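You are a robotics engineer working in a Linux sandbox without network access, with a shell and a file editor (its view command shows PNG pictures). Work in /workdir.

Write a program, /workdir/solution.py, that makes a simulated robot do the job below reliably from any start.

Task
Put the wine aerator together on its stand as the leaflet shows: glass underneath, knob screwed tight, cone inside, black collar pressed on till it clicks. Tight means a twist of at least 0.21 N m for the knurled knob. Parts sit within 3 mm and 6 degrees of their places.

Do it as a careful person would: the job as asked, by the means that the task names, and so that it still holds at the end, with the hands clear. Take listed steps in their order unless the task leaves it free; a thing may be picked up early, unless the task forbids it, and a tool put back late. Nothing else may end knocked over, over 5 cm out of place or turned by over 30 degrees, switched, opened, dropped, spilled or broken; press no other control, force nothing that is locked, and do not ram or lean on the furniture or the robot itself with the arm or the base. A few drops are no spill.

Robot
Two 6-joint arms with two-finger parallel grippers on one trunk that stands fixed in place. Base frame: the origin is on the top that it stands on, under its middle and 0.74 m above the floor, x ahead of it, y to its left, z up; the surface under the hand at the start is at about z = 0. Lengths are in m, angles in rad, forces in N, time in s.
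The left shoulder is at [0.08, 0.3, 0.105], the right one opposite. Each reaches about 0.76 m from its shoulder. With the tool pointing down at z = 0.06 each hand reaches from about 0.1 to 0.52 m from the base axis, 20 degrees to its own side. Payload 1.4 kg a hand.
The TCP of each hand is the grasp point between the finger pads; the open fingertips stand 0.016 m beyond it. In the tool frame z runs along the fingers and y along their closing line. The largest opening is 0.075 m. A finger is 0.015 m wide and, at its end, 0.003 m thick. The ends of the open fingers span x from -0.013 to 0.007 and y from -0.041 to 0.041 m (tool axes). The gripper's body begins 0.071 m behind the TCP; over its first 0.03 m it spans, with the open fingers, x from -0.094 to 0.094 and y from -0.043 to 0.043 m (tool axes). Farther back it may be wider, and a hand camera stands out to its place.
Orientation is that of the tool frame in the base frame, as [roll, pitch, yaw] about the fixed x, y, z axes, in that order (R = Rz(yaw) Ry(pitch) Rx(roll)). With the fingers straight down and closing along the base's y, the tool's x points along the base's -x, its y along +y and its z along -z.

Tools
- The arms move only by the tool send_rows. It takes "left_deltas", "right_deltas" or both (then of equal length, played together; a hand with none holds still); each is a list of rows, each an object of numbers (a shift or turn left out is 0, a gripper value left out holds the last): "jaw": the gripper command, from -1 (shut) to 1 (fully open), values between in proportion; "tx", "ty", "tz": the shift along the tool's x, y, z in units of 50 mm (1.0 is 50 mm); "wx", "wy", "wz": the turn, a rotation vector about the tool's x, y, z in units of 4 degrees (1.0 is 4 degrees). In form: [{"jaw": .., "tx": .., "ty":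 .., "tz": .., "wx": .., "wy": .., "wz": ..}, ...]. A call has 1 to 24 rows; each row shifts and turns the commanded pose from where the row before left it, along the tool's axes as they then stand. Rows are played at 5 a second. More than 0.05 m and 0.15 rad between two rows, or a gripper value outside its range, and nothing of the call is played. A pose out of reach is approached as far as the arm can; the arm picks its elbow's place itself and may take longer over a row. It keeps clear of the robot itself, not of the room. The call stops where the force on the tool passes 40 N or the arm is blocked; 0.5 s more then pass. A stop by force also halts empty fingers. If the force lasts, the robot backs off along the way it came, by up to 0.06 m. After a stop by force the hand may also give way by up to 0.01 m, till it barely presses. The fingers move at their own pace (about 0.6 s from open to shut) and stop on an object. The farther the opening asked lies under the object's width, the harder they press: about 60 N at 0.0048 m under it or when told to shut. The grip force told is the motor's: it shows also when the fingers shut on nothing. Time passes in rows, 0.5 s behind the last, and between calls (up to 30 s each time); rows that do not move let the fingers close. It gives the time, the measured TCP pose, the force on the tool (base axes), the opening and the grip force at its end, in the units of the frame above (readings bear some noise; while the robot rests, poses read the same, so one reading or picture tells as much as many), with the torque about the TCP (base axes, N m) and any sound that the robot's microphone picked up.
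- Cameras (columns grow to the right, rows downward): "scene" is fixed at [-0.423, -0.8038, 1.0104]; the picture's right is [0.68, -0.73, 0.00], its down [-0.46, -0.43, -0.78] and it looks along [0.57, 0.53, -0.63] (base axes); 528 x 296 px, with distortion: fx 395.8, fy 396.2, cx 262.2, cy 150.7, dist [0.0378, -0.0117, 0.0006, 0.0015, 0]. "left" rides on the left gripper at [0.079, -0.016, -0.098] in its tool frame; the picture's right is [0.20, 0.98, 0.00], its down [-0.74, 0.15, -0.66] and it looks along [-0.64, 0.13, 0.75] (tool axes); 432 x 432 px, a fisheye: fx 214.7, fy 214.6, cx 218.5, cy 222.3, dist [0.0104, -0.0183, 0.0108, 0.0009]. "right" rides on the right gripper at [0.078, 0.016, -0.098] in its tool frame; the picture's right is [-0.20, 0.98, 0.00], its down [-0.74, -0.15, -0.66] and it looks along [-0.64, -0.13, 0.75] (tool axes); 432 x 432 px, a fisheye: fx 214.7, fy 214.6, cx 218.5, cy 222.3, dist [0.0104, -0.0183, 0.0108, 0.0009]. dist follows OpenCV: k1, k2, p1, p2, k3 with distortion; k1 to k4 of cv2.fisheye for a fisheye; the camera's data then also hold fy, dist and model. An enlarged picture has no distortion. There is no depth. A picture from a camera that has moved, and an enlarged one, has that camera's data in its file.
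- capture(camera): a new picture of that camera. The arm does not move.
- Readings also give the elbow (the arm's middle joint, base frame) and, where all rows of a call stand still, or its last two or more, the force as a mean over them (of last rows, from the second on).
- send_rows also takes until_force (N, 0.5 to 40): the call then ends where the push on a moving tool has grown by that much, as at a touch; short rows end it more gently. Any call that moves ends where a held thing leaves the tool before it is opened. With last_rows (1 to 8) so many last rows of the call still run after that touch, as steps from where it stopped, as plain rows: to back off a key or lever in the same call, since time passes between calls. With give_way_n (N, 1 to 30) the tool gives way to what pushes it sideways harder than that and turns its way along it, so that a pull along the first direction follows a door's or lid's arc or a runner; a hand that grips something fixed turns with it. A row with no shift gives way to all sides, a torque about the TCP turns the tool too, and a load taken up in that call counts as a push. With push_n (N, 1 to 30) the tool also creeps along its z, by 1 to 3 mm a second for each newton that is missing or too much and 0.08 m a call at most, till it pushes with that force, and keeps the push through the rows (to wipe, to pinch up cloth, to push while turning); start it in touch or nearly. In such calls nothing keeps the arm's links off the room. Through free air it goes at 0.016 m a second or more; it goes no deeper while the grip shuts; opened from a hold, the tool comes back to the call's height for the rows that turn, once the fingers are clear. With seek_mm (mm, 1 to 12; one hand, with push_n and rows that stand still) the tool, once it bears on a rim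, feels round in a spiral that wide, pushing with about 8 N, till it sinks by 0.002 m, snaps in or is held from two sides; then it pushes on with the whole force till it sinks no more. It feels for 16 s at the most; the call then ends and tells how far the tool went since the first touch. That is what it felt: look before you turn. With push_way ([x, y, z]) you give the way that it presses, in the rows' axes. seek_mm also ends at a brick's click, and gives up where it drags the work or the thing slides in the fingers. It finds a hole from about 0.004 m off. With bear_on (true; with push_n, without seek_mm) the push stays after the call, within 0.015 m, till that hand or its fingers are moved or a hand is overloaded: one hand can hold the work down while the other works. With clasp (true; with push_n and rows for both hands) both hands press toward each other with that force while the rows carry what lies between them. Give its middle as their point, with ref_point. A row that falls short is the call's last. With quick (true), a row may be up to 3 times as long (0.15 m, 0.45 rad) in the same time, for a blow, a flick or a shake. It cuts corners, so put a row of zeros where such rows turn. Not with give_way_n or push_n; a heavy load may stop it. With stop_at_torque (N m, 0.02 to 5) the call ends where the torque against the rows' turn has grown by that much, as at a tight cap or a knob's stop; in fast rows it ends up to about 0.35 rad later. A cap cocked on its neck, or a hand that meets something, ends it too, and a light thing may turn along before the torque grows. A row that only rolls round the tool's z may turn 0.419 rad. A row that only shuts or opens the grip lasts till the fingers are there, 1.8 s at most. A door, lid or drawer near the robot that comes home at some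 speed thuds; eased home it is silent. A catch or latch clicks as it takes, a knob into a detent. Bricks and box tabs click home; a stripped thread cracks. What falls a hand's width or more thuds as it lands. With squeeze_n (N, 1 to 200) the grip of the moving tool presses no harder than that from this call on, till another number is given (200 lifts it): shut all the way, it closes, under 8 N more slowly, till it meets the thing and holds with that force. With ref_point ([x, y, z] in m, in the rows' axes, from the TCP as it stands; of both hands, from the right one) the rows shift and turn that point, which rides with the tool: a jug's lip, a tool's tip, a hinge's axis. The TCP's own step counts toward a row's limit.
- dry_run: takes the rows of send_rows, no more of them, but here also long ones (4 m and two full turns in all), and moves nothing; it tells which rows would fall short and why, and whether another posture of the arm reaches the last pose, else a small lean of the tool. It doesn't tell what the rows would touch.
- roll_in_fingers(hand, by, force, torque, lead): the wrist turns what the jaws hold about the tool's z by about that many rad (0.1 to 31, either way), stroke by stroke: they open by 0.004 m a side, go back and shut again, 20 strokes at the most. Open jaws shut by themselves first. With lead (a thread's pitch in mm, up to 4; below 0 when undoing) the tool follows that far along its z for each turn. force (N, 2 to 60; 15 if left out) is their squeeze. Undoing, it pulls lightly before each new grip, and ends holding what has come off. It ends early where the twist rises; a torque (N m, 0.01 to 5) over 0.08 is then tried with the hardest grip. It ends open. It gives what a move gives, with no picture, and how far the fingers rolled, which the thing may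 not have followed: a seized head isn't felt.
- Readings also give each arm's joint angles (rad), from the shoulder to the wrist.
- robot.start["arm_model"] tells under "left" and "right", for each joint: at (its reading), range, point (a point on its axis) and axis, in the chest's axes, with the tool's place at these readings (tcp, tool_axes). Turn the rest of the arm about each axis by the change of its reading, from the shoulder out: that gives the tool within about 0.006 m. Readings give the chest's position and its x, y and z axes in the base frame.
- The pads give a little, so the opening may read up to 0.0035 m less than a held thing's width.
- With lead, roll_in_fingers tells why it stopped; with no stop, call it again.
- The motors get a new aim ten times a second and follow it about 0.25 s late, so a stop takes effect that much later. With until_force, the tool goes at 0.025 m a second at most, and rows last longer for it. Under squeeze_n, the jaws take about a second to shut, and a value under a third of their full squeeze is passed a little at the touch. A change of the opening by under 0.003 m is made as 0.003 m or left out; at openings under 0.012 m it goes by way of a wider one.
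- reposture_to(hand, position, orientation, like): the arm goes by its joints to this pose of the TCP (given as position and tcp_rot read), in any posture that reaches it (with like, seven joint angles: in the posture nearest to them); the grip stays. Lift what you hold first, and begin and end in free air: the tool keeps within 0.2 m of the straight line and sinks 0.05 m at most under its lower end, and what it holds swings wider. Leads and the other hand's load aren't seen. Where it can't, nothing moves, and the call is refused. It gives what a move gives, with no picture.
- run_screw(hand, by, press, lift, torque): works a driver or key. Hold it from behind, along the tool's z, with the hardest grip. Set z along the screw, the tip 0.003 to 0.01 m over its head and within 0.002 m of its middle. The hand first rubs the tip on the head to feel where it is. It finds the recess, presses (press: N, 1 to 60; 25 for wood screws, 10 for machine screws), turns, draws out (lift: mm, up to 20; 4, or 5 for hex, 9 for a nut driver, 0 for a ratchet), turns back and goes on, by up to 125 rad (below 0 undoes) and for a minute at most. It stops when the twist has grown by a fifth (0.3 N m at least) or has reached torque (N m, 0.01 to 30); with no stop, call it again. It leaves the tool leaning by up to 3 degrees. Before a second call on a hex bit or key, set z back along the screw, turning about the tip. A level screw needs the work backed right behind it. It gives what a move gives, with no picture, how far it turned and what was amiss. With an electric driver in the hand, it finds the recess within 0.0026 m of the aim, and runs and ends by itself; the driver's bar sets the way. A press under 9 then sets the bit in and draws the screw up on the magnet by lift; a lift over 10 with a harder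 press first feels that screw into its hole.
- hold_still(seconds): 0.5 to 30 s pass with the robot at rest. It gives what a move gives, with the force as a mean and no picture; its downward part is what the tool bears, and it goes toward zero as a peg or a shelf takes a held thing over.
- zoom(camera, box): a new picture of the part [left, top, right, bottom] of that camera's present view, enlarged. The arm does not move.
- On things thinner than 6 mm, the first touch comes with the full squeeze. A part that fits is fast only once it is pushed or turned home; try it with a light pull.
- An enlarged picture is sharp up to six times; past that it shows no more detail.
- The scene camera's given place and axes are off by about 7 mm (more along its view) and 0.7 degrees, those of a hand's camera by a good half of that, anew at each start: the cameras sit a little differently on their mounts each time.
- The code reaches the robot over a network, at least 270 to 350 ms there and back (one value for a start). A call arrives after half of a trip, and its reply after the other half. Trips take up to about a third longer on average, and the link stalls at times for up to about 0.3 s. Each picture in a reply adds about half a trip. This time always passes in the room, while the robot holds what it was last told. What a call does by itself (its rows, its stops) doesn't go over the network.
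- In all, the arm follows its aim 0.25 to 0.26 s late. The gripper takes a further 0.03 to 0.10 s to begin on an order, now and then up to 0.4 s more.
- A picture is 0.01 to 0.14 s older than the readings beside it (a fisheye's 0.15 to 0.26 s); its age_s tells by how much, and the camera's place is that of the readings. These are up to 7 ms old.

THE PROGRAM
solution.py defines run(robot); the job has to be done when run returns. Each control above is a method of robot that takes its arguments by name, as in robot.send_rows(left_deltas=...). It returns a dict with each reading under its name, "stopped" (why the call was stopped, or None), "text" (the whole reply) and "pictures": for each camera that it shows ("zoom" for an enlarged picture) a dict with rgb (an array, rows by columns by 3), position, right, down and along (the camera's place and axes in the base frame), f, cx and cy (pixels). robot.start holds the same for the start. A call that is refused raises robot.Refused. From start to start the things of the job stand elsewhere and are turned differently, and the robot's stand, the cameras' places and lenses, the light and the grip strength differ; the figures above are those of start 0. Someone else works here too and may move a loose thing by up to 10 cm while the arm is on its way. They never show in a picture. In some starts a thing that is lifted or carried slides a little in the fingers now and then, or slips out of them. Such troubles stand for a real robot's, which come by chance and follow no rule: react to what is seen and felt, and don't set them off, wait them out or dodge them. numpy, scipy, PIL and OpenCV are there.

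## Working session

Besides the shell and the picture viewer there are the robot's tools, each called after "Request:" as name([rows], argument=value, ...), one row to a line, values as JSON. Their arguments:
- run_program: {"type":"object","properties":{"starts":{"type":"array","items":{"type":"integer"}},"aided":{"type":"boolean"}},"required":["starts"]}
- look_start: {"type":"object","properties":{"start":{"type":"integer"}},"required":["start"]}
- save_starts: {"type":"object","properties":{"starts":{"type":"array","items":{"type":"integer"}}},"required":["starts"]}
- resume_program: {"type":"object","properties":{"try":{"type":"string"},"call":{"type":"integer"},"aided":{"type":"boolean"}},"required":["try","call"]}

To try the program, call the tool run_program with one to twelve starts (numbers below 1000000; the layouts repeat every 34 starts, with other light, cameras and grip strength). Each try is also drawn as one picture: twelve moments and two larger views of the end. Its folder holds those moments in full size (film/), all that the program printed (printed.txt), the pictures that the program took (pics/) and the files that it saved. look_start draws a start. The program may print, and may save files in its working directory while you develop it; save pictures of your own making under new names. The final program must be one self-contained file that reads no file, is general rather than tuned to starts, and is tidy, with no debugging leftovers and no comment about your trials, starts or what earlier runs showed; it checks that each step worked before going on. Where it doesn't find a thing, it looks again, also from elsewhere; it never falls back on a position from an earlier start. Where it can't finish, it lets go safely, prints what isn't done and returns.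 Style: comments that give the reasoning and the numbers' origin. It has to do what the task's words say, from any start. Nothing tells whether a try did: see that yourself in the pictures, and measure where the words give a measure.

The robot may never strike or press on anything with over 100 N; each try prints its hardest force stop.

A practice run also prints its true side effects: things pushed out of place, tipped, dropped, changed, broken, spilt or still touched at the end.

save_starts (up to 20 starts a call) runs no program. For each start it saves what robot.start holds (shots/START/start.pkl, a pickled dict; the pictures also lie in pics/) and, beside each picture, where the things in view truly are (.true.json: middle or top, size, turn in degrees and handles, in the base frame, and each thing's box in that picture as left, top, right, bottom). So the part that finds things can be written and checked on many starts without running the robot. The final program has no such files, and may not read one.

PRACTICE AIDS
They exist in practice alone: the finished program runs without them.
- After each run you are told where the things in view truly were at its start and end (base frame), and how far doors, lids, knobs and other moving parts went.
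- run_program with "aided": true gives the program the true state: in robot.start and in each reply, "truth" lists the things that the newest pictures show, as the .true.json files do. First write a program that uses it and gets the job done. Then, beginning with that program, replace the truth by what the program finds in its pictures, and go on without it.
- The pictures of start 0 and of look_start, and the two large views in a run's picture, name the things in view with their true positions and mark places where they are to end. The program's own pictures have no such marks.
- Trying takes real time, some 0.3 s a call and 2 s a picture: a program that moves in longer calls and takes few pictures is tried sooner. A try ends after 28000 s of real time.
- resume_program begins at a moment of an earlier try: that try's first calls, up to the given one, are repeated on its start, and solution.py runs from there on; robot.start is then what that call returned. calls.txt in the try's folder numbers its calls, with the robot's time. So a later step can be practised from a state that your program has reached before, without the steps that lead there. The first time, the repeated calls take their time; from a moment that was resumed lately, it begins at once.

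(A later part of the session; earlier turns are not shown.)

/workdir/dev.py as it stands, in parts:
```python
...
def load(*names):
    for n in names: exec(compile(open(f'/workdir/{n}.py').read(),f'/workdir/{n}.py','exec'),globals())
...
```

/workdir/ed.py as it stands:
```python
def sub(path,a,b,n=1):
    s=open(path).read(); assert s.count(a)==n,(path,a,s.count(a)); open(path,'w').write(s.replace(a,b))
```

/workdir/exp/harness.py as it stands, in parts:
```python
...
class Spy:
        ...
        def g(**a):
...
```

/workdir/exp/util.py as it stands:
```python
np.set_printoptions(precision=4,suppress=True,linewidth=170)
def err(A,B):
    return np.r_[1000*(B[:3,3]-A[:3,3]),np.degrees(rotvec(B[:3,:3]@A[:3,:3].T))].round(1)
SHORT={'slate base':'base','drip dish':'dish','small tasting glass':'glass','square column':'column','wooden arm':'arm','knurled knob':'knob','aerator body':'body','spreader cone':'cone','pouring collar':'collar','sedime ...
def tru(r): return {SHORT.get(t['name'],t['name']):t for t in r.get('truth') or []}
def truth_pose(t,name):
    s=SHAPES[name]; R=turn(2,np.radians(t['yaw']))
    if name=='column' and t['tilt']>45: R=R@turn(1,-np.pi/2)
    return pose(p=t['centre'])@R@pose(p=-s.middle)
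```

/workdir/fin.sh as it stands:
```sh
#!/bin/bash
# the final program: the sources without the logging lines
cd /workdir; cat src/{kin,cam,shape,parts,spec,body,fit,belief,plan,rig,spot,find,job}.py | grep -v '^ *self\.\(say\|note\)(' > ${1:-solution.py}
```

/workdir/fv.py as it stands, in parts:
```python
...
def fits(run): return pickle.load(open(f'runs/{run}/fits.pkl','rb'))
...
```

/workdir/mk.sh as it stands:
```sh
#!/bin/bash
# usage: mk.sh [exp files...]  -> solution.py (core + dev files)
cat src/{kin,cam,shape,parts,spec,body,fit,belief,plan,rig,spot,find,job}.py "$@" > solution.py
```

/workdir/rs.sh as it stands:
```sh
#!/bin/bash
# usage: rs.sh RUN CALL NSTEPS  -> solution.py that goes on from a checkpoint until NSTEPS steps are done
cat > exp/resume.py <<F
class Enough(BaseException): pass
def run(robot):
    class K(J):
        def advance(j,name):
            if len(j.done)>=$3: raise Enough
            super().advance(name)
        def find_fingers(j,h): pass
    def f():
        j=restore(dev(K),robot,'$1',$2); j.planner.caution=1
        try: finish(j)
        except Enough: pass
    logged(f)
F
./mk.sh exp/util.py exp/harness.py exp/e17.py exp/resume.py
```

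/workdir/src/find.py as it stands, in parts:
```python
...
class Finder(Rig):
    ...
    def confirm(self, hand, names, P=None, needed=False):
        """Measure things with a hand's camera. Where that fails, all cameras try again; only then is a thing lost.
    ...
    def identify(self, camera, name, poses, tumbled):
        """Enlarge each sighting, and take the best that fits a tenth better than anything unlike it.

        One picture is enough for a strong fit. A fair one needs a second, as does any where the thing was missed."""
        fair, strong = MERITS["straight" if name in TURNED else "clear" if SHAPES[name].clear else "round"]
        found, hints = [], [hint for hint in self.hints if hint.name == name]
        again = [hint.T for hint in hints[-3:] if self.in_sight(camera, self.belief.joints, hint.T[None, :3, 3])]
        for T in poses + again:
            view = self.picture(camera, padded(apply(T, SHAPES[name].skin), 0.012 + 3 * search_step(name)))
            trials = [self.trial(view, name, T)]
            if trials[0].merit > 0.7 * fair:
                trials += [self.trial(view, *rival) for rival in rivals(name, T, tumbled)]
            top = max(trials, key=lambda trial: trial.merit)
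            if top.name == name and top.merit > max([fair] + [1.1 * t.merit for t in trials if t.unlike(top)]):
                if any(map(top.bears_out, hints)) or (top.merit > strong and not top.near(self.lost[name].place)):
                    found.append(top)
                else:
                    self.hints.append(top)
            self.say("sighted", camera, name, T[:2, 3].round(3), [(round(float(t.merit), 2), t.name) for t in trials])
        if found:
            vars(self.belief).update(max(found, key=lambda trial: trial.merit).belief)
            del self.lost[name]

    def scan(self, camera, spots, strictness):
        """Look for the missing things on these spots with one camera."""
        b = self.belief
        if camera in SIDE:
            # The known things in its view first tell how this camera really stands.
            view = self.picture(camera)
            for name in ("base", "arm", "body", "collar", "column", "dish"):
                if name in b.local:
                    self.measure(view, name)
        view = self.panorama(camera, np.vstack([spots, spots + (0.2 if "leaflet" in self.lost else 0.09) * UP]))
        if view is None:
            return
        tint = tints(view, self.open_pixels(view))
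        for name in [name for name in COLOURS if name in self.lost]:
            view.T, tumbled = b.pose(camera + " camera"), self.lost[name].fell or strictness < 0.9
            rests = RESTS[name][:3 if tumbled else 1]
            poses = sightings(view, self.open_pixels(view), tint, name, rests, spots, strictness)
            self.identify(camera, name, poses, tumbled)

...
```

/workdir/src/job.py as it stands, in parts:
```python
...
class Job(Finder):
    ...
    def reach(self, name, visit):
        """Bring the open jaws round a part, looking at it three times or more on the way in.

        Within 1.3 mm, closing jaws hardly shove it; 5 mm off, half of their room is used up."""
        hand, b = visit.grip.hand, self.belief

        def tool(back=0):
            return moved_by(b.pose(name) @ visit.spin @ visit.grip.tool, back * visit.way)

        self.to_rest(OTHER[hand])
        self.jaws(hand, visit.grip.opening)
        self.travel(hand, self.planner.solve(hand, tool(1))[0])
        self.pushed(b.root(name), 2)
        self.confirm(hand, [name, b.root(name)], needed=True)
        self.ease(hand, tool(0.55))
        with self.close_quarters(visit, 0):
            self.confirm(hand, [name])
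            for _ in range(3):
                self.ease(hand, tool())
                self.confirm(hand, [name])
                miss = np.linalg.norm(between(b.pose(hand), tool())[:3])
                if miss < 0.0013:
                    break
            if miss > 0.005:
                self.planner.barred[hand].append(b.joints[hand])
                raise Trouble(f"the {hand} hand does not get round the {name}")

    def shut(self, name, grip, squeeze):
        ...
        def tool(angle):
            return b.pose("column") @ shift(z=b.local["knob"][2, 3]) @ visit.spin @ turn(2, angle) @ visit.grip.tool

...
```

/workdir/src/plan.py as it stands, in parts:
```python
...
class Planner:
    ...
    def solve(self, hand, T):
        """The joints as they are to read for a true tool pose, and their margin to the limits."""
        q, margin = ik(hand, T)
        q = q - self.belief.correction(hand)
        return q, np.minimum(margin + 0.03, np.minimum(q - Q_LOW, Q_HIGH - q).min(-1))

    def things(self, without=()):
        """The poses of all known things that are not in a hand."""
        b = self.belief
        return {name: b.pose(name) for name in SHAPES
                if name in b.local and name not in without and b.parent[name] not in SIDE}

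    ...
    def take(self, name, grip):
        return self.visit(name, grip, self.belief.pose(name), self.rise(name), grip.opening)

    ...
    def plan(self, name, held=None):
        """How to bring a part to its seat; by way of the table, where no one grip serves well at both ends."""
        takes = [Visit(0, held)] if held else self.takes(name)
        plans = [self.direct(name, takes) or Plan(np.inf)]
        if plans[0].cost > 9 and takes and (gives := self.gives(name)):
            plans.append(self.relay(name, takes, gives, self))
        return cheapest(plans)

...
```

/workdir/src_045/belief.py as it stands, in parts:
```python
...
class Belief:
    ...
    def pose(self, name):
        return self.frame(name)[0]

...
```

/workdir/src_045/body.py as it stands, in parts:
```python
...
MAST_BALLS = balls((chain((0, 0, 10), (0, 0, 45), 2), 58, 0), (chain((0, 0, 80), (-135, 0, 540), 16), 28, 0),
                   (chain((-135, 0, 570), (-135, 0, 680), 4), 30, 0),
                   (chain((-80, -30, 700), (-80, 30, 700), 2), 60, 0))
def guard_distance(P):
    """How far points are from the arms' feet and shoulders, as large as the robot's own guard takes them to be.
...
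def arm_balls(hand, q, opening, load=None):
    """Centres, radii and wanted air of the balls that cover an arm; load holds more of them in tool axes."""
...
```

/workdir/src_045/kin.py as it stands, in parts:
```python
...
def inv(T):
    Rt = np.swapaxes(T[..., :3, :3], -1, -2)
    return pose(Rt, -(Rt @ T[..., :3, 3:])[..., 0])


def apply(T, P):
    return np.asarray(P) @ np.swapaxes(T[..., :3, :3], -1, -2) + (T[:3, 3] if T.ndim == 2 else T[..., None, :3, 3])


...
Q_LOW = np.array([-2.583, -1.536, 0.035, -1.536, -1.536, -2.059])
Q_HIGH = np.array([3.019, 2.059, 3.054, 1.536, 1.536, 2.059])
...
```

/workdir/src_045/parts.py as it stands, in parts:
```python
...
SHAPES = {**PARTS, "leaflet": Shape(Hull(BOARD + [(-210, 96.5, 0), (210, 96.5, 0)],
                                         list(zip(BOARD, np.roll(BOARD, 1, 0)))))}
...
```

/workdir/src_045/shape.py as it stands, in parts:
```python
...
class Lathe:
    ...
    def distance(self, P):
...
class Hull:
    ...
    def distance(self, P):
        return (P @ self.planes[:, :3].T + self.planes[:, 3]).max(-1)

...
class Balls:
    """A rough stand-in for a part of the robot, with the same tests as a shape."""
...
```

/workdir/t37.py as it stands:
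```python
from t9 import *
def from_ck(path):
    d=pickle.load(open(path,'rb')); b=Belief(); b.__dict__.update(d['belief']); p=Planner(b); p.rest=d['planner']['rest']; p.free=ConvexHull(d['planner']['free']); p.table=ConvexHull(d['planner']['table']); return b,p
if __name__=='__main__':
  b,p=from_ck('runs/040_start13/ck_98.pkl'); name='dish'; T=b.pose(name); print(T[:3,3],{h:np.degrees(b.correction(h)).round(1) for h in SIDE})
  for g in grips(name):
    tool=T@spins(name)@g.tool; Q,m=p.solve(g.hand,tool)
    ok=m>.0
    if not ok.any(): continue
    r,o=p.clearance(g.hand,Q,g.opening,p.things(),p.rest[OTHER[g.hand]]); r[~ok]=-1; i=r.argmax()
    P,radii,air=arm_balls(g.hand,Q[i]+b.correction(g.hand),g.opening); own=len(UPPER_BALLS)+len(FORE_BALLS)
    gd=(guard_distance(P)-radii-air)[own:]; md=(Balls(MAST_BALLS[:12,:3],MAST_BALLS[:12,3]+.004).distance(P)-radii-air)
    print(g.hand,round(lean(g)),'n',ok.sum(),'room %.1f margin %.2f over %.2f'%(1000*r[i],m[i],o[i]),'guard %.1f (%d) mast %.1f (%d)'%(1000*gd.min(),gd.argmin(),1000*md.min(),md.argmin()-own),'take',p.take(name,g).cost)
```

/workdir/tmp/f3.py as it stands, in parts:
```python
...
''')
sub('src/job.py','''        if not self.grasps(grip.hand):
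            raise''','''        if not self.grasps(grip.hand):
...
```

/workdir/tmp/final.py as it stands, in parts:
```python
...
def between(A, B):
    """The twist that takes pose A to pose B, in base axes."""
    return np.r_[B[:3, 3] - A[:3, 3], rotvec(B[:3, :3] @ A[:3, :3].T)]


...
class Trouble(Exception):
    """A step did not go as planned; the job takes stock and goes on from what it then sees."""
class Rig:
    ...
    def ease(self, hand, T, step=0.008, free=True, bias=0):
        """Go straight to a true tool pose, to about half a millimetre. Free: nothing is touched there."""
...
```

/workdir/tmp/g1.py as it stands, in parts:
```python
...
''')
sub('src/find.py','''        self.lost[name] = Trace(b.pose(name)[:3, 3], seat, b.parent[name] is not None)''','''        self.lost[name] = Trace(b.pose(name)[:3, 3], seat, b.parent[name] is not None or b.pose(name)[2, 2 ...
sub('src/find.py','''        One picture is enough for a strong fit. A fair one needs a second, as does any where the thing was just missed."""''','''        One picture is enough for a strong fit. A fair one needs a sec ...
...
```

```bash
cd /workdir; ls runs/046_start130/ | grep ck_; head -2 runs/046_start130/calls.txt; tail -1 runs/046_start130/calls.txt; grep -v '^      fit' runs/046_start130/log.txt | grep -v 'scan\|line up\|down \|sighted' | cut -c1-170 | tail -22; grep -A12 'plan sieve' runs/046_start130/log.txt | cut -c1-170 | head -40
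```

```text
ck_1246.pkl
ck_1557.pkl
ck_1584.pkl
ck_1625.pkl
ck_1679.pkl
ck_1693.pkl
ck_1732.pkl
ck_577.pkl
ck_823.pkl
ck_845.pkl
ck_887.pkl
ck_895.pkl
1 0.2 s capture
2 1.0 s capture
1746 2669.2 s capture
Trouble: the cone is not where it was.
Trouble: not found: cone.
1557 2155s cpu 118 FOUND cone None [-4. 14. -0.] tilt 107/107
1557 2155s cpu 119 plan cone 7.2 right True
1584 2269s cpu 123 plan cone 0.7 right False
1625 2367s cpu 128 seated? cone [0.7 0.1 0.1] [0.  0.3 0. ]
1625 2367s cpu 128 seated? cone [0.7 0.1 0.1] [0.  0.3 0. ]
1625 2367s cpu 128 plan collar 0.6 left False
1670 2473s cpu 135 press 4 [1.5, -2.2, 4.4] heard: thud
1671 2477s cpu 135 press 8 [-1.8, 2.6, 2.9] heard: thud
1672 2482s cpu 135 press 12 [0.1, -0.2, 11.1] heard: thud
   TEXT 1673 heard: snap
1673 2486s cpu 135 press 16 [1.2, -0.3, 14.1] heard: thudheard: snap
1679 2504s cpu 135 seated? collar [ 0.   0.  -0.2] [-0.1  0.1  0. ]
1679 2504s cpu 135 seated? collar [ 0.   0.  -0.2] [-0.1  0.1  0. ]
1679 2504s cpu 135 plan sieve 1.1 left False
Trouble: the left hand does not get round the sieve.
1693 2545s cpu 137 plan sieve 4.6 right False
1732 2652s cpu 143 seated? sieve [-0.1  0.1 -0.2] [-0.6 -0.2 -0. ]
1732 2652s cpu 143 seated? sieve [-0.1  0.1 -0.2] [-0.6 -0.2 -0. ]
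All steps are done.
1746 2662s cpu 144 DONE 9 []
1679 2504s cpu 135 plan sieve 1.1 left False
      fit374@1683 left sieve q=0.36 m=1.3 n=704 move [-0.3 -2.6  3.7 -0.6  0.1 -0.1] vs truth [6. 4. 4.]
      fit375@1685 left sieve q=0.34 m=0.8 n=818 move [-0.9 -0.9  0.6 -0.1  0.1 -0.1] vs truth [5. 5. 1.]
      fit376@1687 left sieve q=0.36 m=1.3 n=806 move [ 0.9 -1.   1.5 -0.1  0.   0. ] vs truth [7. 4. 1.]
      fit377@1689 left sieve q=0.37 m=3.2 n=885 move [-0.9 -0.5 -0.6  0.1  0.  -0.1] vs truth [ 5.  4. -1.]
      fit378@1691 left sieve q=0.39 m=0.8 n=893 move [ 0.3  0.  -0.3  0.   0.1  0. ] vs truth [ 6.  4. -1.]
Trouble: the left hand does not get round the sieve.
1693 2545s cpu 137 plan sieve 4.6 right False
      fit379@1701 right sieve q=0.32 m=6.7 n=764 move [-3.9  5.5  1.3  0.7  1.3 -0. ] vs truth [2. 8. 2.]
      fit380@1703 right sieve q=0.33 m=1.5 n=909 move [-0.3  1.  -0.3  0.1  0.4  0. ] vs truth [ 5.  6. -0.]
      fit381@1705 right sieve q=0.37 m=1.3 n=889 move [-0.2 -0.1 -0.7  0.1  0.1 -0. ] vs truth [ 5.  5. -1.]
      fit382@1707 right sieve q=0.36 m=1.3 n=927 move [ 0.3  0.6  0.1 -0.   0.1  0. ] vs truth [6. 6. 0.]
      fit383@1710 right sieve q=0.33 m=0.5 n=826 move [-0.   0.6  0.4  0.1  0.4 -0. ] vs truth [5. 6. 0.]
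      fit384@1714 right sieve q=0.43 m=0.0 n=864 move [-0.1 -0.   0.1  0.   0.   0. ] vs truth [0. 8. 6.]
      fit385@1716 right base q=0.35 m=3.4 n=441 move [ 6.9  2.3  5.2  0.5 -1.   0.6] vs truth [ 2. 12.  5.]
      fit386@1717 right collar q=0.29 m=2.8 n=624 move [-1.7 -0.8  1.3  0.4 -0.4 -0.1] vs truth [-3. 10.  0.]
      fit387@1717 right collar q=0.29 m=1.3 n=624 move [-1.7 -0.8  1.4  0.5 -0.4 -0.3] vs truth [-3. 10.  1.]
      fit388@1718 scene base q=0.46 m=0.7 n=481 move [-0.3 -0.1  0.3  0.  -0.  -0.5] vs truth [ 1. 14. -4.]
      fit389@1719 left base q=0.42 m=0.6 n=406 move [-0.2 -0.4 -1.2  0.4  0.1 -0.2] vs truth [-2.  9. -3.]
      fit390@1721 right collar q=0.31 m=0.4 n=481 move [-0.4  0.4  0.3  0.  -0.1  0.1] vs truth [-3. 10. -0.]
```

```bash
cd /workdir; export OMP_NUM_THREADS=1; ls runs/046_start130/film | head -20; sed -n 1679,1695p runs/046_start130/calls.txt; python - <<'E'
from t37 import *
f=pickle.load(open('runs/046_start130/fits.pkl','rb'))
for k in range(374,379):
    T,o,q=f[k]['hands']['left']; print(f[k]['call'],T[:3,3].round(4),q.round(3),f[k]['things']['sieve'][:3,3].round(4), (q-Q_LOW).round(2),(Q_HIGH-q).round(2))
print(f[378]['hands']['right'][2].round(2))
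b,p=from_ck('runs/046_start130/ck_1679.pkl')
pl=p.plan('sieve'); g=pl.take.grip; T=b.pose('sieve')@pl.take.spin@g.tool; print(g.key,T[:3,3],pl.take.way,p.solve('left',T))
q=f[378]['hands']['left'][2]
P,r,air=arm_balls('left',q,g.opening)
print('mast',(Balls(MAST_BALLS[:,:3],MAST_BALLS[:,3]).distance(P)-r).min(), 'guard',(guard_distance(P)-r)[11:].min())
for n,T in p.things().items(): print(n,round(1000*(SHAPES[n].distance(apply(inv(T),P))-r).min()))
E
```

```text
00_0s.png
01_98s.png
02_278s.png
03_753s.png
04_1160s.png
05_1388s.png
06_1732s.png
07_1850s.png
08_1950s.png
09_2092s.png
10_2390s.png
11_2670s.png
1679 2504.6 s zoom
1680 2506.6 s send_rows
1681 2512.3 s send_rows
1682 2517.5 s send_rows
1683 2517.9 s zoom
1684 2522.9 s send_rows
1685 2523.2 s zoom
1686 2528.5 s send_rows
1687 2528.8 s zoom
1688 2533.2 s send_rows
1689 2533.5 s zoom
1690 2537.9 s send_rows
1691 2538.2 s zoom
1692 2539.8 s send_rows
1693 2545.1 s send_rows
1694 2551.4 s send_rows
1695 2557.1 s send_rows
1683 [ 0.223  -0.2438  0.0748] [ 1.193  0.683  1.272  0.437 -0.398 -0.394] [ 0.2109 -0.307   0.    ] [3.78 2.22 1.24 1.97 1.14 1.67] [1.83 1.38 1.78 1.1  1.93 2.45]
1685 [ 0.2182 -0.2718  0.0579] [ 1.222  0.793  1.16   0.418 -0.381 -0.372] [ 0.2108 -0.3076  0.0001] [3.8  2.33 1.13 1.95 1.16 1.69] [1.8  1.27 1.89 1.12 1.92 2.43]
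1687 [ 0.2133 -0.3002  0.0234] [ 1.248  0.956  0.999  0.421 -0.365 -0.347] [ 0.2107 -0.3078  0.0001] [3.83 2.49 0.96 1.96 1.17 1.71] [1.77 1.1  2.05 1.11 1.9  2.41]
1689 [ 0.2111 -0.3016  0.0291] [ 1.252  0.944  1.004  0.417 -0.363 -0.348] [ 0.2109 -0.3084  0.0001] [3.83 2.48 0.97 1.95 1.17 1.71] [1.77 1.11 2.05 1.12 1.9  2.41]
1691 [ 0.212  -0.302   0.0332] [ 1.251  0.942  0.994  0.426 -0.364 -0.348] [ 0.2109 -0.3086  0.0001] [3.83 2.48 0.96 1.96 1.17 1.71] [1.77 1.12 2.06 1.11 1.9  2.41]
[ 0.54 -0.16  0.86  1.27 -0.85  1.5 ]
('left', 0, np.float64(0.0), 48) [ 0.2121 -0.2997  0.0277] [0.0098 0.0548 0.0503] (array([ 1.2933,  0.9319,  1.0022,  0.3618, -0.3224, -0.3405]), np.float64(0.4523301232542616))
mast 0.12541502261187967 guard 0.007653847948004663
base 135
dish 176
glass 181
column 130
arm 122
knob 158
body 153
cone 155
collar 141
sieve 6
leaflet 260
```

```bash
cd /workdir; export OMP_NUM_THREADS=1 OPENBLAS_NUM_THREADS=1; python - <<'E'
from ed import sub
sub('src/job.py','''            for _ in range(3):
                self.ease(hand, tool())
                self.confirm(hand, [name])
                miss = np.linalg.norm(between(b.pose(hand), tool())[:3])
                if miss < 0.0013:
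                    break
            if miss > 0.005:
                self.planner.barred[hand].append(b.joints[hand])
                raise Trouble(f"the {hand} hand does not get round the {name}")
''','''            for allowed in (0.0013, 0.0013, 0.0025, 0.0035, 0.005):
                self.ease(hand, tool())
                self.confirm(hand, [name])
                if np.linalg.norm(between(b.pose(hand), tool())[:3]) < allowed:
                    return
            self.planner.barred[hand].append(b.joints[hand])
            raise Trouble(f"the {hand} hand does not get round the {name}")
''')
sub('src/find.py','''            view.T, tumbled = b.pose(camera + " camera"), self.lost[name].fell or strictness < 0.9
''','''            # What has fallen may have knocked other things over.
            view.T, tumbled = b.pose(camera + " camera"), self.lost[name].fell or "thud" in self.heard or strictness < 0.9
''')
sub('src/find.py','''            if trials[0].merit > 0.7 * fair:
''','''            if trials[0].merit > 0.7 * fair or tumbled:
''')
E
./fin.sh tmp/final.py; awk 'length>120' tmp/final.py; grep -c thud runs/04[3-5]*/log.txt | grep -v ':0'
```

```text
            view.T, tumbled = b.pose(camera + " camera"), self.lost[name].fell or "thud" in self.heard or strictness < 0.9
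runs/045_start130/log.txt:1
```

```bash
cd /workdir; export OMP_NUM_THREADS=1 OPENBLAS_NUM_THREADS=1; python - <<'E'
from ed import sub
sub('src/find.py','''            # What has fallen may have knocked other things over.
            view.T, tumbled = b.pose(camera + " camera"), self.lost[name].fell or "thud" in self.heard or strictness < 0.9
''','''            view.T = b.pose(camera + " camera")
            # What has fallen with a thud may have knocked other things over.
            tumbled = self.lost[name].fell or "thud" in self.heard or strictness < 0.9
''')
E
./rs.sh 046_start130 887 7
```

```text
(no output)
```

Request:
resume_program(try="046_start130", call=887, aided=true)

```text
start 130: the program ran to its end; ended at 1823 s after 84 calls; force stops 0; side effects: none; picture: runs/047_start130/film.png
truly, at the start (base frame, m): slate base middle [0.362, 0.028, 0.03], turned -68.0 degrees; drip dish middle [0.19, 0.147, 0.009], turned -47.0 degrees; small tasting glass middle [0.18, -0.438, 0.037], turned 60.0 degrees; square column middle [0.314, 0.246, 0.01], turned 71.0 degrees; wooden arm middle [0.421, 0.303, 0.008], turned 72.0 degrees; aerator body middle [0.393, -0.257, 0.043], turned 165.0 degrees; spreader cone middle [0.489, -0.156, 0.023], turned 64.0 degrees; sediment sieve middle [0.205, -0.312, 0.012], turned -83.0 degrees; knurled knob middle [0.176, -0.039, 0.011], turned 99.0 degrees; pouring collar middle [0.249, -0.217, 0.022], turned -96.0 degrees; wine aerator leaflet middle [0.622, 0.249, 0.133], turned -93.0 degrees
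truly, at the end (base frame, m): slate base middle [0.362, 0.028, 0.03], turned -68.0 degrees; drip dish middle [0.377, -0.009, 0.029], turned -49.0 degrees; small tasting glass middle [0.377, -0.009, 0.061], turned -166.0 degrees; square column middle [0.344, 0.074, 0.1], turned -68.0 degrees; wooden arm middle [0.362, 0.028, 0.158], turned -69.0 degrees; aerator body middle [0.377, -0.01, 0.159], turned -108.0 degrees; spreader cone middle [0.378, -0.009, 0.192], turned -37.0 degrees; sediment sieve middle [0.205, -0.312, 0.012], turned -83.0 degrees; knurled knob middle [0.344, 0.074, 0.178], turned 125.0 degrees; pouring collar middle [0.245, -0.216, 0.022], turned -96.0 degrees; wine aerator leaflet middle [0.622, 0.249, 0.133], turned -93.0 degrees
Trouble: the cone is not where it was.
968 1820s cpu  16 seated? cone [-0.1 -0.1  0.3] [ 0.1 -0.1  0. ]
971 1820s cpu  16 DONE 7 ['collar 312.2mm 0deg', 'sieve 108.7mm 0deg']
```

```bash
cd /workdir; ./mk.sh exp/util.py exp/harness.py exp/e17.py; rm -rf src_048; cp -r src src_048
```

```text
(no output)
```

Request:
run_program(starts=[138,139,140,141,142,143,144,145,146,147,171,205], aided=true)

```text
start 138: the program ran to its end; ended at 1749 s after 698 calls; force stops 0; side effects: none; picture: runs/048_start138/film.png
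truly, at the start (base frame, m): slate base middle [0.379, -0.008, 0.03], turned -113.0 degrees; drip dish middle [0.395, 0.273, 0.009], turned 125.0 degrees; small tasting glass middle [0.234, -0.03, 0.037], turned -146.0 degrees; square column middle [0.304, 0.265, 0.01], turned 79.0 degrees; wooden arm middle [0.102, 0.128, 0.008], turned 133.0 degrees; aerator body middle [0.417, -0.373, 0.043], turned 73.0 degrees; spreader cone middle [0.344, -0.174, 0.023], turned 169.0 degrees; sediment sieve middle [0.464, -0.254, 0.012], turned 127.0 degrees; knurled knob middle [0.418, 0.164, 0.011], turned -24.0 degrees; pouring collar middle [0.168, -0.291, 0.022], turned 147.0 degrees; wine aerator leaflet middle [0.625, 0.308, 0.133], turned -89.0 degrees
truly, at the end (base frame, m): slate base middle [0.378, -0.008, 0.03], turned -114.0 degrees; drip dish middle [0.361, -0.044, 0.029], turned 78.0 degrees; small tasting glass middle [0.361, -0.043, 0.061], turned -128.0 degrees; square column middle [0.398, 0.037, 0.1], turned -24.0 degrees; wooden arm middle [0.377, -0.007, 0.158], turned -115.0 degrees; aerator body middle [0.36, -0.044, 0.159], turned 124.0 degrees; sediment sieve middle [0.36, -0.045, 0.237], turned 155.0 degrees; knurled knob middle [0.398, 0.037, 0.178], turned -46.0 degrees; pouring collar middle [0.36, -0.045, 0.216], turned 140.0 degrees
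All steps are done.
698 1741s cpu 110 DONE 9 []

start 139: the program ran to its end; ended at 1787 s after 770 calls; force stops 0; side effects: none; picture: runs/048_start139/film.png
truly, at the start (base frame, m): slate base middle [0.175, 0.039, 0.03], turned -90.0 degrees; drip dish middle [0.371, 0.154, 0.009], turned -173.0 degrees; small tasting glass middle [0.36, -0.301, 0.037], turned -81.0 degrees; square column middle [0.261, 0.284, 0.01], turned 128.0 degrees; wooden arm middle [0.37, 0.297, 0.008], turned -98.0 degrees; aerator body middle [0.3, -0.102, 0.043], turned -141.0 degrees; spreader cone middle [0.286, -0.257, 0.023], turned 11.0 degrees; sediment sieve middle [0.214, -0.418, 0.012], turned 107.0 degrees; knurled knob middle [0.246, -0.188, 0.011], turned -121.0 degrees; pouring collar middle [0.39, -0.073, 0.022], turned 154.0 degrees; wine aerator leaflet middle [0.642, 0.263, 0.133], turned -85.0 degrees
truly, at the end (base frame, m): slate base middle [0.175, 0.039, 0.03], turned -90.0 degrees; drip dish middle [0.176, -0.001, 0.029], turned 142.0 degrees; small tasting glass middle [0.177, 0.001, 0.061], turned -17.0 degrees; square column middle [0.176, 0.089, 0.1], turned -90.0 degrees; wooden arm middle [0.175, 0.039, 0.158], turned -91.0 degrees; aerator body middle [0.175, -0.002, 0.159], turned -136.0 degrees; sediment sieve middle [0.175, -0.002, 0.237], turned -85.0 degrees; knurled knob middle [0.176, 0.088, 0.178], turned -145.0 degrees; pouring collar middle [0.175, -0.003, 0.216], turned -177.0 degrees; wine aerator leaflet middle [0.642, 0.263, 0.133], turned -85.0 degrees
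All steps are done.
770 1779s cpu 146 DONE 9 ['glass 2.3mm 0deg']

start 140: the program ran to its end; ended at 1520 s after 607 calls; force stops 0; side effects: none; picture: runs/048_start140/film.png
truly, at the start (base frame, m): slate base middle [0.199, -0.025, 0.03], turned -18.0 degrees; drip dish middle [0.427, 0.238, 0.009], turned 130.0 degrees; small tasting glass middle [0.364, 0.045, 0.037], turned 154.0 degrees; square column middle [0.154, 0.219, 0.01], turned 107.0 degrees; wooden arm middle [0.259, 0.234, 0.008], turned -99.0 degrees; aerator body middle [0.438, -0.174, 0.043], turned -66.0 degrees; spreader cone middle [0.293, -0.184, 0.023], turned -3.0 degrees; sediment sieve middle [0.572, -0.2, 0.012], turned 13.0 degrees; knurled knob middle [0.379, 0.116, 0.011], turned 64.0 degrees; pouring collar middle [0.359, -0.077, 0.022], turned -157.0 degrees; wine aerator leaflet middle [0.636, 0.292, 0.133], turned -98.0 degrees
truly, at the end (base frame, m): slate base middle [0.199, -0.025, 0.03], turned -18.0 degrees; drip dish middle [0.237, -0.038, 0.029], turned 80.0 degrees; small tasting glass middle [0.237, -0.04, 0.061], turned 133.0 degrees; square column middle [0.152, -0.009, 0.1], turned -108.0 degrees; wooden arm middle [0.199, -0.026, 0.158], turned -19.0 degrees; aerator body middle [0.238, -0.039, 0.159], turned -36.0 degrees; sediment sieve middle [0.239, -0.038, 0.237], turned 60.0 degrees; knurled knob middle [0.153, -0.009, 0.178], turned 12.0 degrees; pouring collar middle [0.238, -0.039, 0.216], turned -158.0 degrees
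All steps are done.
607 1513s cpu  93 DONE 9 []

start 141: the program ran to its end; ended at 1903 s after 815 calls; force stops 0; side effects: none; picture: runs/048_start141/film.png
truly, at the start (base frame, m): slate base middle [0.319, -0.006, 0.03], turned -1.0 degrees; drip dish middle [0.372, 0.372, 0.009], turned 138.0 degrees; small tasting glass middle [0.434, -0.308, 0.037], turned -79.0 degrees; square column middle [0.256, 0.236, 0.01], turned 87.0 degrees; wooden arm middle [0.066, 0.14, 0.008], turned -177.0 degrees; aerator body middle [0.271, -0.14, 0.043], turned -12.0 degrees; spreader cone middle [0.394, -0.392, 0.023], turned 148.0 degrees; sediment sieve middle [0.2, -0.238, 0.012], turned -145.0 degrees; knurled knob middle [0.131, 0.012, 0.011], turned -49.0 degrees; pouring collar middle [0.359, -0.126, 0.022], turned -87.0 degrees; wine aerator leaflet middle [0.581, 0.33, 0.133], turned -84.0 degrees
truly, at the end (base frame, m): slate base middle [0.319, -0.006, 0.03], turned -1.0 degrees; drip dish middle [0.36, -0.007, 0.029], turned 83.0 degrees; small tasting glass middle [0.359, -0.008, 0.061], turned -87.0 degrees; square column middle [0.27, -0.006, 0.1], turned -91.0 degrees; wooden arm middle [0.319, -0.007, 0.158], turned -2.0 degrees; aerator body middle [0.36, -0.008, 0.159], turned 10.0 degrees; sediment sieve middle [0.361, -0.008, 0.237], turned -92.0 degrees; knurled knob middle [0.27, -0.005, 0.177], turned -125.0 degrees; pouring collar middle [0.36, -0.008, 0.216], turned -77.0 degrees; wine aerator leaflet middle [0.581, 0.33, 0.133], turned -84.0 degrees
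Trouble: the glass has shifted in the fingers.
Trouble: the right arm stopped: stopped in row 7 (right hand): the held thing left the tool; the commanded pose is now the measure
All steps are done.
815 1896s cpu 135 DONE 9 []

start 142: the program ran to its end; ended at 1670 s after 743 calls; force stops 0; side effects: none; picture: runs/048_start142/film.png
truly, at the start (base frame, m): slate base middle [0.238, -0.046, 0.03], turned -167.0 degrees; drip dish middle [0.312, 0.097, 0.009], turned 52.0 degrees; small tasting glass middle [0.226, -0.224, 0.037], turned -66.0 degrees; square column middle [0.269, 0.285, 0.01], turned 124.0 degrees; wooden arm middle [0.431, 0.009, 0.008], turned 66.0 degrees; aerator body middle [0.267, -0.453, 0.043], turned 64.0 degrees; spreader cone middle [0.333, -0.163, 0.023], turned 50.0 degrees; sediment sieve middle [0.406, -0.145, 0.012], turned -177.0 degrees; knurled knob middle [0.362, 0.188, 0.011], turned -64.0 degrees; pouring collar middle [0.501, -0.297, 0.022], turned -13.0 degrees; wine aerator leaflet middle [0.629, 0.23, 0.133], turned -82.0 degrees
truly, at the end (base frame, m): slate base middle [0.238, -0.046, 0.03], turned -168.0 degrees; drip dish middle [0.198, -0.055, 0.029], turned 12.0 degrees; small tasting glass middle [0.2, -0.056, 0.061], turned -70.0 degrees; square column middle [0.286, -0.035, 0.1], turned -78.0 degrees; wooden arm middle [0.238, -0.046, 0.158], turned -168.0 degrees; aerator body middle [0.197, -0.054, 0.159], turned 167.0 degrees; sediment sieve middle [0.197, -0.054, 0.237], turned -176.0 degrees; knurled knob middle [0.285, -0.036, 0.178], turned -88.0 degrees; pouring collar middle [0.197, -0.054, 0.216], turned 52.0 degrees; wine aerator leaflet middle [0.629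, 0.23, 0.133], turned -82.0 degrees
All steps are done.
743 1664s cpu 117 DONE 9 ['glass 2.3mm 0deg', 'knob 2.2mm 1deg']

start 143: the program ran to its end; ended at 1680 s after 740 calls; force stops 0; side effects: none; picture: runs/048_start143/film.png
truly, at the start (base frame, m): slate base middle [0.281, -0.061, 0.03], turned 147.0 degrees; drip dish middle [0.47, 0.02, 0.009], turned -118.0 degrees; small tasting glass middle [0.353, -0.227, 0.037], turned -79.0 degrees; square column middle [0.26, 0.133, 0.01], turned 90.0 degrees; wooden arm middle [0.341, 0.166, 0.008], turned -90.0 degrees; aerator body middle [0.519, -0.305, 0.043], turned -54.0 degrees; spreader cone middle [0.223, -0.239, 0.023], turned 68.0 degrees; sediment sieve middle [0.48, -0.173, 0.012], turned 37.0 degrees; knurled knob middle [0.126, 0.069, 0.011], turned -112.0 degrees; pouring collar middle [0.229, -0.452, 0.022], turned -46.0 degrees; wine aerator leaflet middle [0.657, 0.101, 0.133], turned -93.0 degrees
truly, at the end (base frame, m): slate base middle [0.281, -0.061, 0.03], turned 147.0 degrees; drip dish middle [0.247, -0.04, 0.029], turned -142.0 degrees; small tasting glass middle [0.249, -0.04, 0.061], turned -34.0 degrees; square column middle [0.322, -0.088, 0.1], turned -123.0 degrees; wooden arm middle [0.281, -0.061, 0.158], turned 147.0 degrees; aerator body middle [0.247, -0.039, 0.159], turned 6.0 degrees; sediment sieve middle [0.246, -0.039, 0.237], turned 79.0 degrees; knurled knob middle [0.321, -0.088, 0.178], turned -170.0 degrees; pouring collar middle [0.246, -0.039, 0.216], turned 105.0 degrees
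Trouble: the dish is not where it was.
All steps are done.
740 1674s cpu 110 DONE 9 ['knob 2.2mm 1deg']

start 144: the program ran to its end; ended at 1747 s after 783 calls; force stops 0; side effects: none; picture: runs/048_start144/film.png
truly, at the start (base frame, m): slate base middle [0.275, 0.017, 0.03], turned -70.0 degrees; drip dish middle [0.432, 0.452, 0.009], turned 110.0 degrees; small tasting glass middle [0.443, 0.008, 0.037], turned -134.0 degrees; square column middle [0.257, 0.333, 0.01], turned 98.0 degrees; wooden arm middle [0.435, 0.271, 0.008], turned 109.0 degrees; aerator body middle [0.515, -0.095, 0.043], turned 114.0 degrees; spreader cone middle [0.173, -0.236, 0.023], turned 130.0 degrees; sediment sieve middle [0.427, -0.236, 0.012], turned 26.0 degrees; knurled knob middle [0.467, 0.163, 0.011], turned 73.0 degrees; pouring collar middle [0.418, -0.13, 0.022], turned 119.0 degrees; wine aerator leaflet middle [0.621, 0.397, 0.133], turned -93.0 degrees
truly, at the end (base frame, m): slate base middle [0.275, 0.017, 0.03], turned -70.0 degrees; drip dish middle [0.289, -0.021, 0.029], turned 31.0 degrees; small tasting glass middle [0.29, -0.02, 0.061], turned -126.0 degrees; square column middle [0.258, 0.063, 0.1], turned -70.0 degrees; wooden arm middle [0.275, 0.017, 0.158], turned -70.0 degrees; aerator body middle [0.289, -0.022, 0.159], turned 137.0 degrees; sediment sieve middle [0.289, -0.023, 0.237], turned 70.0 degrees; knurled knob middle [0.258, 0.062, 0.178], turned 36.0 degrees; pouring collar middle [0.289, -0.023, 0.216], turned 148.0 degrees
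Trouble: the cone is not where it was.
All steps are done.
783 1741s cpu 136 DONE 9 ['knob 2.2mm 1deg']

start 145: the program ran to its end; ended at 2073 s after 893 calls; force stops 0; side effects: none; picture: runs/048_start145/film.png
truly, at the start (base frame, m): slate base middle [0.322, -0.259, 0.03], turned 84.0 degrees; drip dish middle [0.459, -0.222, 0.009], turned -101.0 degrees; small tasting glass middle [0.136, -0.226, 0.037], turned 168.0 degrees; square column middle [0.244, 0.065, 0.01], turned 79.0 degrees; wooden arm middle [0.118, 0.013, 0.008], turned -97.0 degrees; aerator body middle [0.141, -0.377, 0.043], turned -137.0 degrees; spreader cone middle [0.189, -0.608, 0.023], turned -179.0 degrees; sediment sieve middle [0.349, -0.433, 0.012], turned -152.0 degrees; knurled knob middle [0.46, 0.037, 0.011], turned 30.0 degrees; pouring collar middle [0.336, -0.079, 0.022], turned 176.0 degrees; wine aerator leaflet middle [0.654, -0.028, 0.133], turned -86.0 degrees
truly, at the end (base frame, m): slate base middle [0.321, -0.259, 0.03], turned 84.0 degrees; drip dish middle [0.326, -0.219, 0.029], turned -96.0 degrees; small tasting glass middle [0.327, -0.222, 0.061], turned -77.0 degrees; square column middle [0.317, -0.308, 0.1], turned -96.0 degrees; wooden arm middle [0.322, -0.259, 0.158], turned 84.0 degrees; aerator body middle [0.327, -0.218, 0.159], turned -35.0 degrees; sediment sieve middle [0.327, -0.216, 0.237], turned -110.0 degrees; knurled knob middle [0.317, -0.307, 0.178], turned -17.0 degrees; pouring collar middle [0.327, -0.217, 0.216], turned 152.0 degrees
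Trouble: the left arm comes too near the robot itself.
Trouble: the left arm comes too near the robot itself.
Trouble: the column can't be lined up with its seat.
All steps are done.
893 2066s cpu 132 DONE 9 ['glass 3.2mm 0deg', 'knob 2.3mm 1deg', 'body 2.2mm 1deg']

start 146: the program ran to its end; ended at 2268 s after 906 calls; force stops 0; side effects: none; picture: runs/048_start146/film.png
truly, at the start (base frame, m): slate base middle [0.232, 0.084, 0.03], turned 140.0 degrees; drip dish middle [0.597, 0.273, 0.009], turned -2.0 degrees; small tasting glass middle [0.342, -0.139, 0.037], turned -63.0 degrees; square column middle [0.261, 0.295, 0.01], turned 70.0 degrees; wooden arm middle [0.424, 0.229, 0.008], turned -174.0 degrees; aerator body middle [0.283, -0.077, 0.043], turned 0.0 degrees; spreader cone middle [-0.005, -0.179, 0.023], turned 23.0 degrees; sediment sieve middle [0.175, -0.097, 0.012], turned 138.0 degrees; knurled knob middle [0.477, 0.117, 0.011], turned 12.0 degrees; pouring collar middle [0.382, -0.003, 0.022], turned 139.0 degrees; wine aerator leaflet middle [0.658, -0.01, 0.133], turned -146.0 degrees
truly, at the end (base frame, m): slate base middle [0.232, 0.084, 0.03], turned 140.0 degrees; drip dish middle [0.202, 0.11, 0.029], turned -42.0 degrees; small tasting glass middle [0.202, 0.111, 0.061], turned -30.0 degrees; square column middle [0.27, 0.052, 0.1], turned -130.0 degrees; wooden arm middle [0.233, 0.084, 0.158], turned 139.0 degrees; aerator body middle [0.201, 0.111, 0.159], turned 30.0 degrees; sediment sieve middle [0.201, 0.112, 0.237], turned -161.0 degrees; knurled knob middle [0.27, 0.052, 0.178], turned -29.0 degrees; pouring collar middle [0.201, 0.111, 0.216], turned 168.0 degrees
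All steps are done.
906 2263s cpu 121 DONE 9 []

start 147: the program ran to its end; ended at 1695 s after 708 calls; force stops 0; side effects: none; picture: runs/048_start147/film.png
truly, at the start (base frame, m): slate base middle [0.346, -0.102, 0.03], turned 82.0 degrees; drip dish middle [0.369, 0.323, 0.009], turned 151.0 degrees; small tasting glass middle [0.383, -0.351, 0.037], turned 71.0 degrees; square column middle [0.242, 0.148, 0.01], turned 92.0 degrees; wooden arm middle [0.099, 0.05, 0.008], turned -100.0 degrees; aerator body middle [0.141, -0.462, 0.043], turned 73.0 degrees; spreader cone middle [0.252, -0.425, 0.023], turned 160.0 degrees; sediment sieve middle [0.482, -0.226, 0.012], turned -97.0 degrees; knurled knob middle [0.447, 0.104, 0.011], turned -65.0 degrees; pouring collar middle [0.158, -0.106, 0.022], turned 23.0 degrees; wine aerator leaflet middle [0.635, 0.077, 0.133], turned -98.0 degrees
truly, at the end (base frame, m): slate base middle [0.346, -0.102, 0.03], turned 82.0 degrees; drip dish middle [0.352, -0.062, 0.029], turned 108.0 degrees; small tasting glass middle [0.353, -0.061, 0.061], turned 120.0 degrees; square column middle [0.339, -0.151, 0.1], turned -8.0 degrees; wooden arm middle [0.347, -0.102, 0.158], turned 81.0 degrees; aerator body middle [0.353, -0.062, 0.159], turned -144.0 degrees; sediment sieve middle [0.353, -0.061, 0.237], turned -78.0 degrees; knurled knob middle [0.339, -0.15, 0.178], turned -88.0 degrees; pouring collar middle [0.354, -0.061, 0.216], turned 54.0 degrees
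All steps are done.
708 1688s cpu 103 DONE 9 []

start 171: the program ran to its end; ended at 2223 s after 957 calls; force stops 0; side effects: none; picture: runs/048_start171/film.png
truly, at the start (base frame, m): slate base middle [0.216, -0.221, 0.03], turned 55.0 degrees; drip dish middle [0.092, -0.086, 0.009], turned 3.0 degrees; small tasting glass middle [0.666, -0.433, 0.037], turned 134.0 degrees; square column middle [0.142, -0.001, 0.01], turned 144.0 degrees; wooden arm middle [0.215, 0.064, 0.008], turned -59.0 degrees; aerator body middle [0.472, -0.173, 0.043], turned 5.0 degrees; spreader cone middle [0.369, -0.143, 0.023], turned 68.0 degrees; sediment sieve middle [0.553, -0.228, 0.012], turned 155.0 degrees; knurled knob middle [0.323, -0.088, 0.011], turned -133.0 degrees; pouring collar middle [0.491, -0.018, 0.022], turned 166.0 degrees; wine aerator leaflet middle [0.388, 0.286, 0.133], turned -45.0 degrees
truly, at the end (base frame, m): slate base middle [0.198, -0.216, 0.03], turned 42.0 degrees; drip dish middle [0.228, -0.19, 0.029], turned -121.0 degrees; small tasting glass middle [0.229, -0.19, 0.061], turned 110.0 degrees; square column middle [0.162, -0.25, 0.1], turned -48.0 degrees; wooden arm middle [0.199, -0.217, 0.158], turned 41.0 degrees; aerator body middle [0.23, -0.189, 0.159], turned -8.0 degrees; sediment sieve middle [0.23, -0.189, 0.237], turned 168.0 degrees; knurled knob middle [0.162, -0.249, 0.178], turned 142.0 degrees; pouring collar middle [0.23, -0.189, 0.216], turned 104.0 degrees; wine aerator leaflet middle [0.388, 0.286, 0.133], turned -45.0 degrees
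Trouble: the arm is not where it was.
All steps are done.
957 2218s cpu 154 DONE 9 ['body 2.3mm 1deg']

start 205: the program ran to its end; ended at 2104 s after 863 calls; force stops 0; side effects: none; picture: runs/048_start205/film.png
truly, at the start (base frame, m): slate base middle [0.216, -0.221, 0.03], turned 55.0 degrees; drip dish middle [0.092, -0.086, 0.009], turned 3.0 degrees; small tasting glass middle [0.666, -0.433, 0.037], turned 134.0 degrees; square column middle [0.142, -0.001, 0.01], turned 144.0 degrees; wooden arm middle [0.215, 0.064, 0.008], turned -59.0 degrees; aerator body middle [0.472, -0.173, 0.043], turned 5.0 degrees; spreader cone middle [0.369, -0.143, 0.023], turned 68.0 degrees; sediment sieve middle [0.553, -0.228, 0.012], turned 155.0 degrees; knurled knob middle [0.323, -0.088, 0.011], turned -133.0 degrees; pouring collar middle [0.491, -0.018, 0.022], turned 166.0 degrees; wine aerator leaflet middle [0.388, 0.286, 0.133], turned -45.0 degrees
truly, at the end (base frame, m): slate base middle [0.198, -0.216, 0.03], turned 42.0 degrees; drip dish middle [0.229, -0.189, 0.029], turned 19.0 degrees; small tasting glass middle [0.231, -0.191, 0.061], turned 111.0 degrees; wooden arm middle [0.199, -0.217, 0.158], turned 41.0 degrees; sediment sieve middle [0.231, -0.189, 0.237], turned 179.0 degrees; knurled knob middle [0.162, -0.249, 0.178], turned -176.0 degrees; pouring collar middle [0.23, -0.189, 0.216], turned 139.0 degrees; wine aerator leaflet middle [0.388, 0.286, 0.133], turned -45.0 degrees
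Trouble: the right arm comes too near the robot itself.
Not seen in place at the end: column.
863 2098s cpu 126 DONE 9 ['glass 2.9mm 0deg', 'body 2.4mm 1deg']
```

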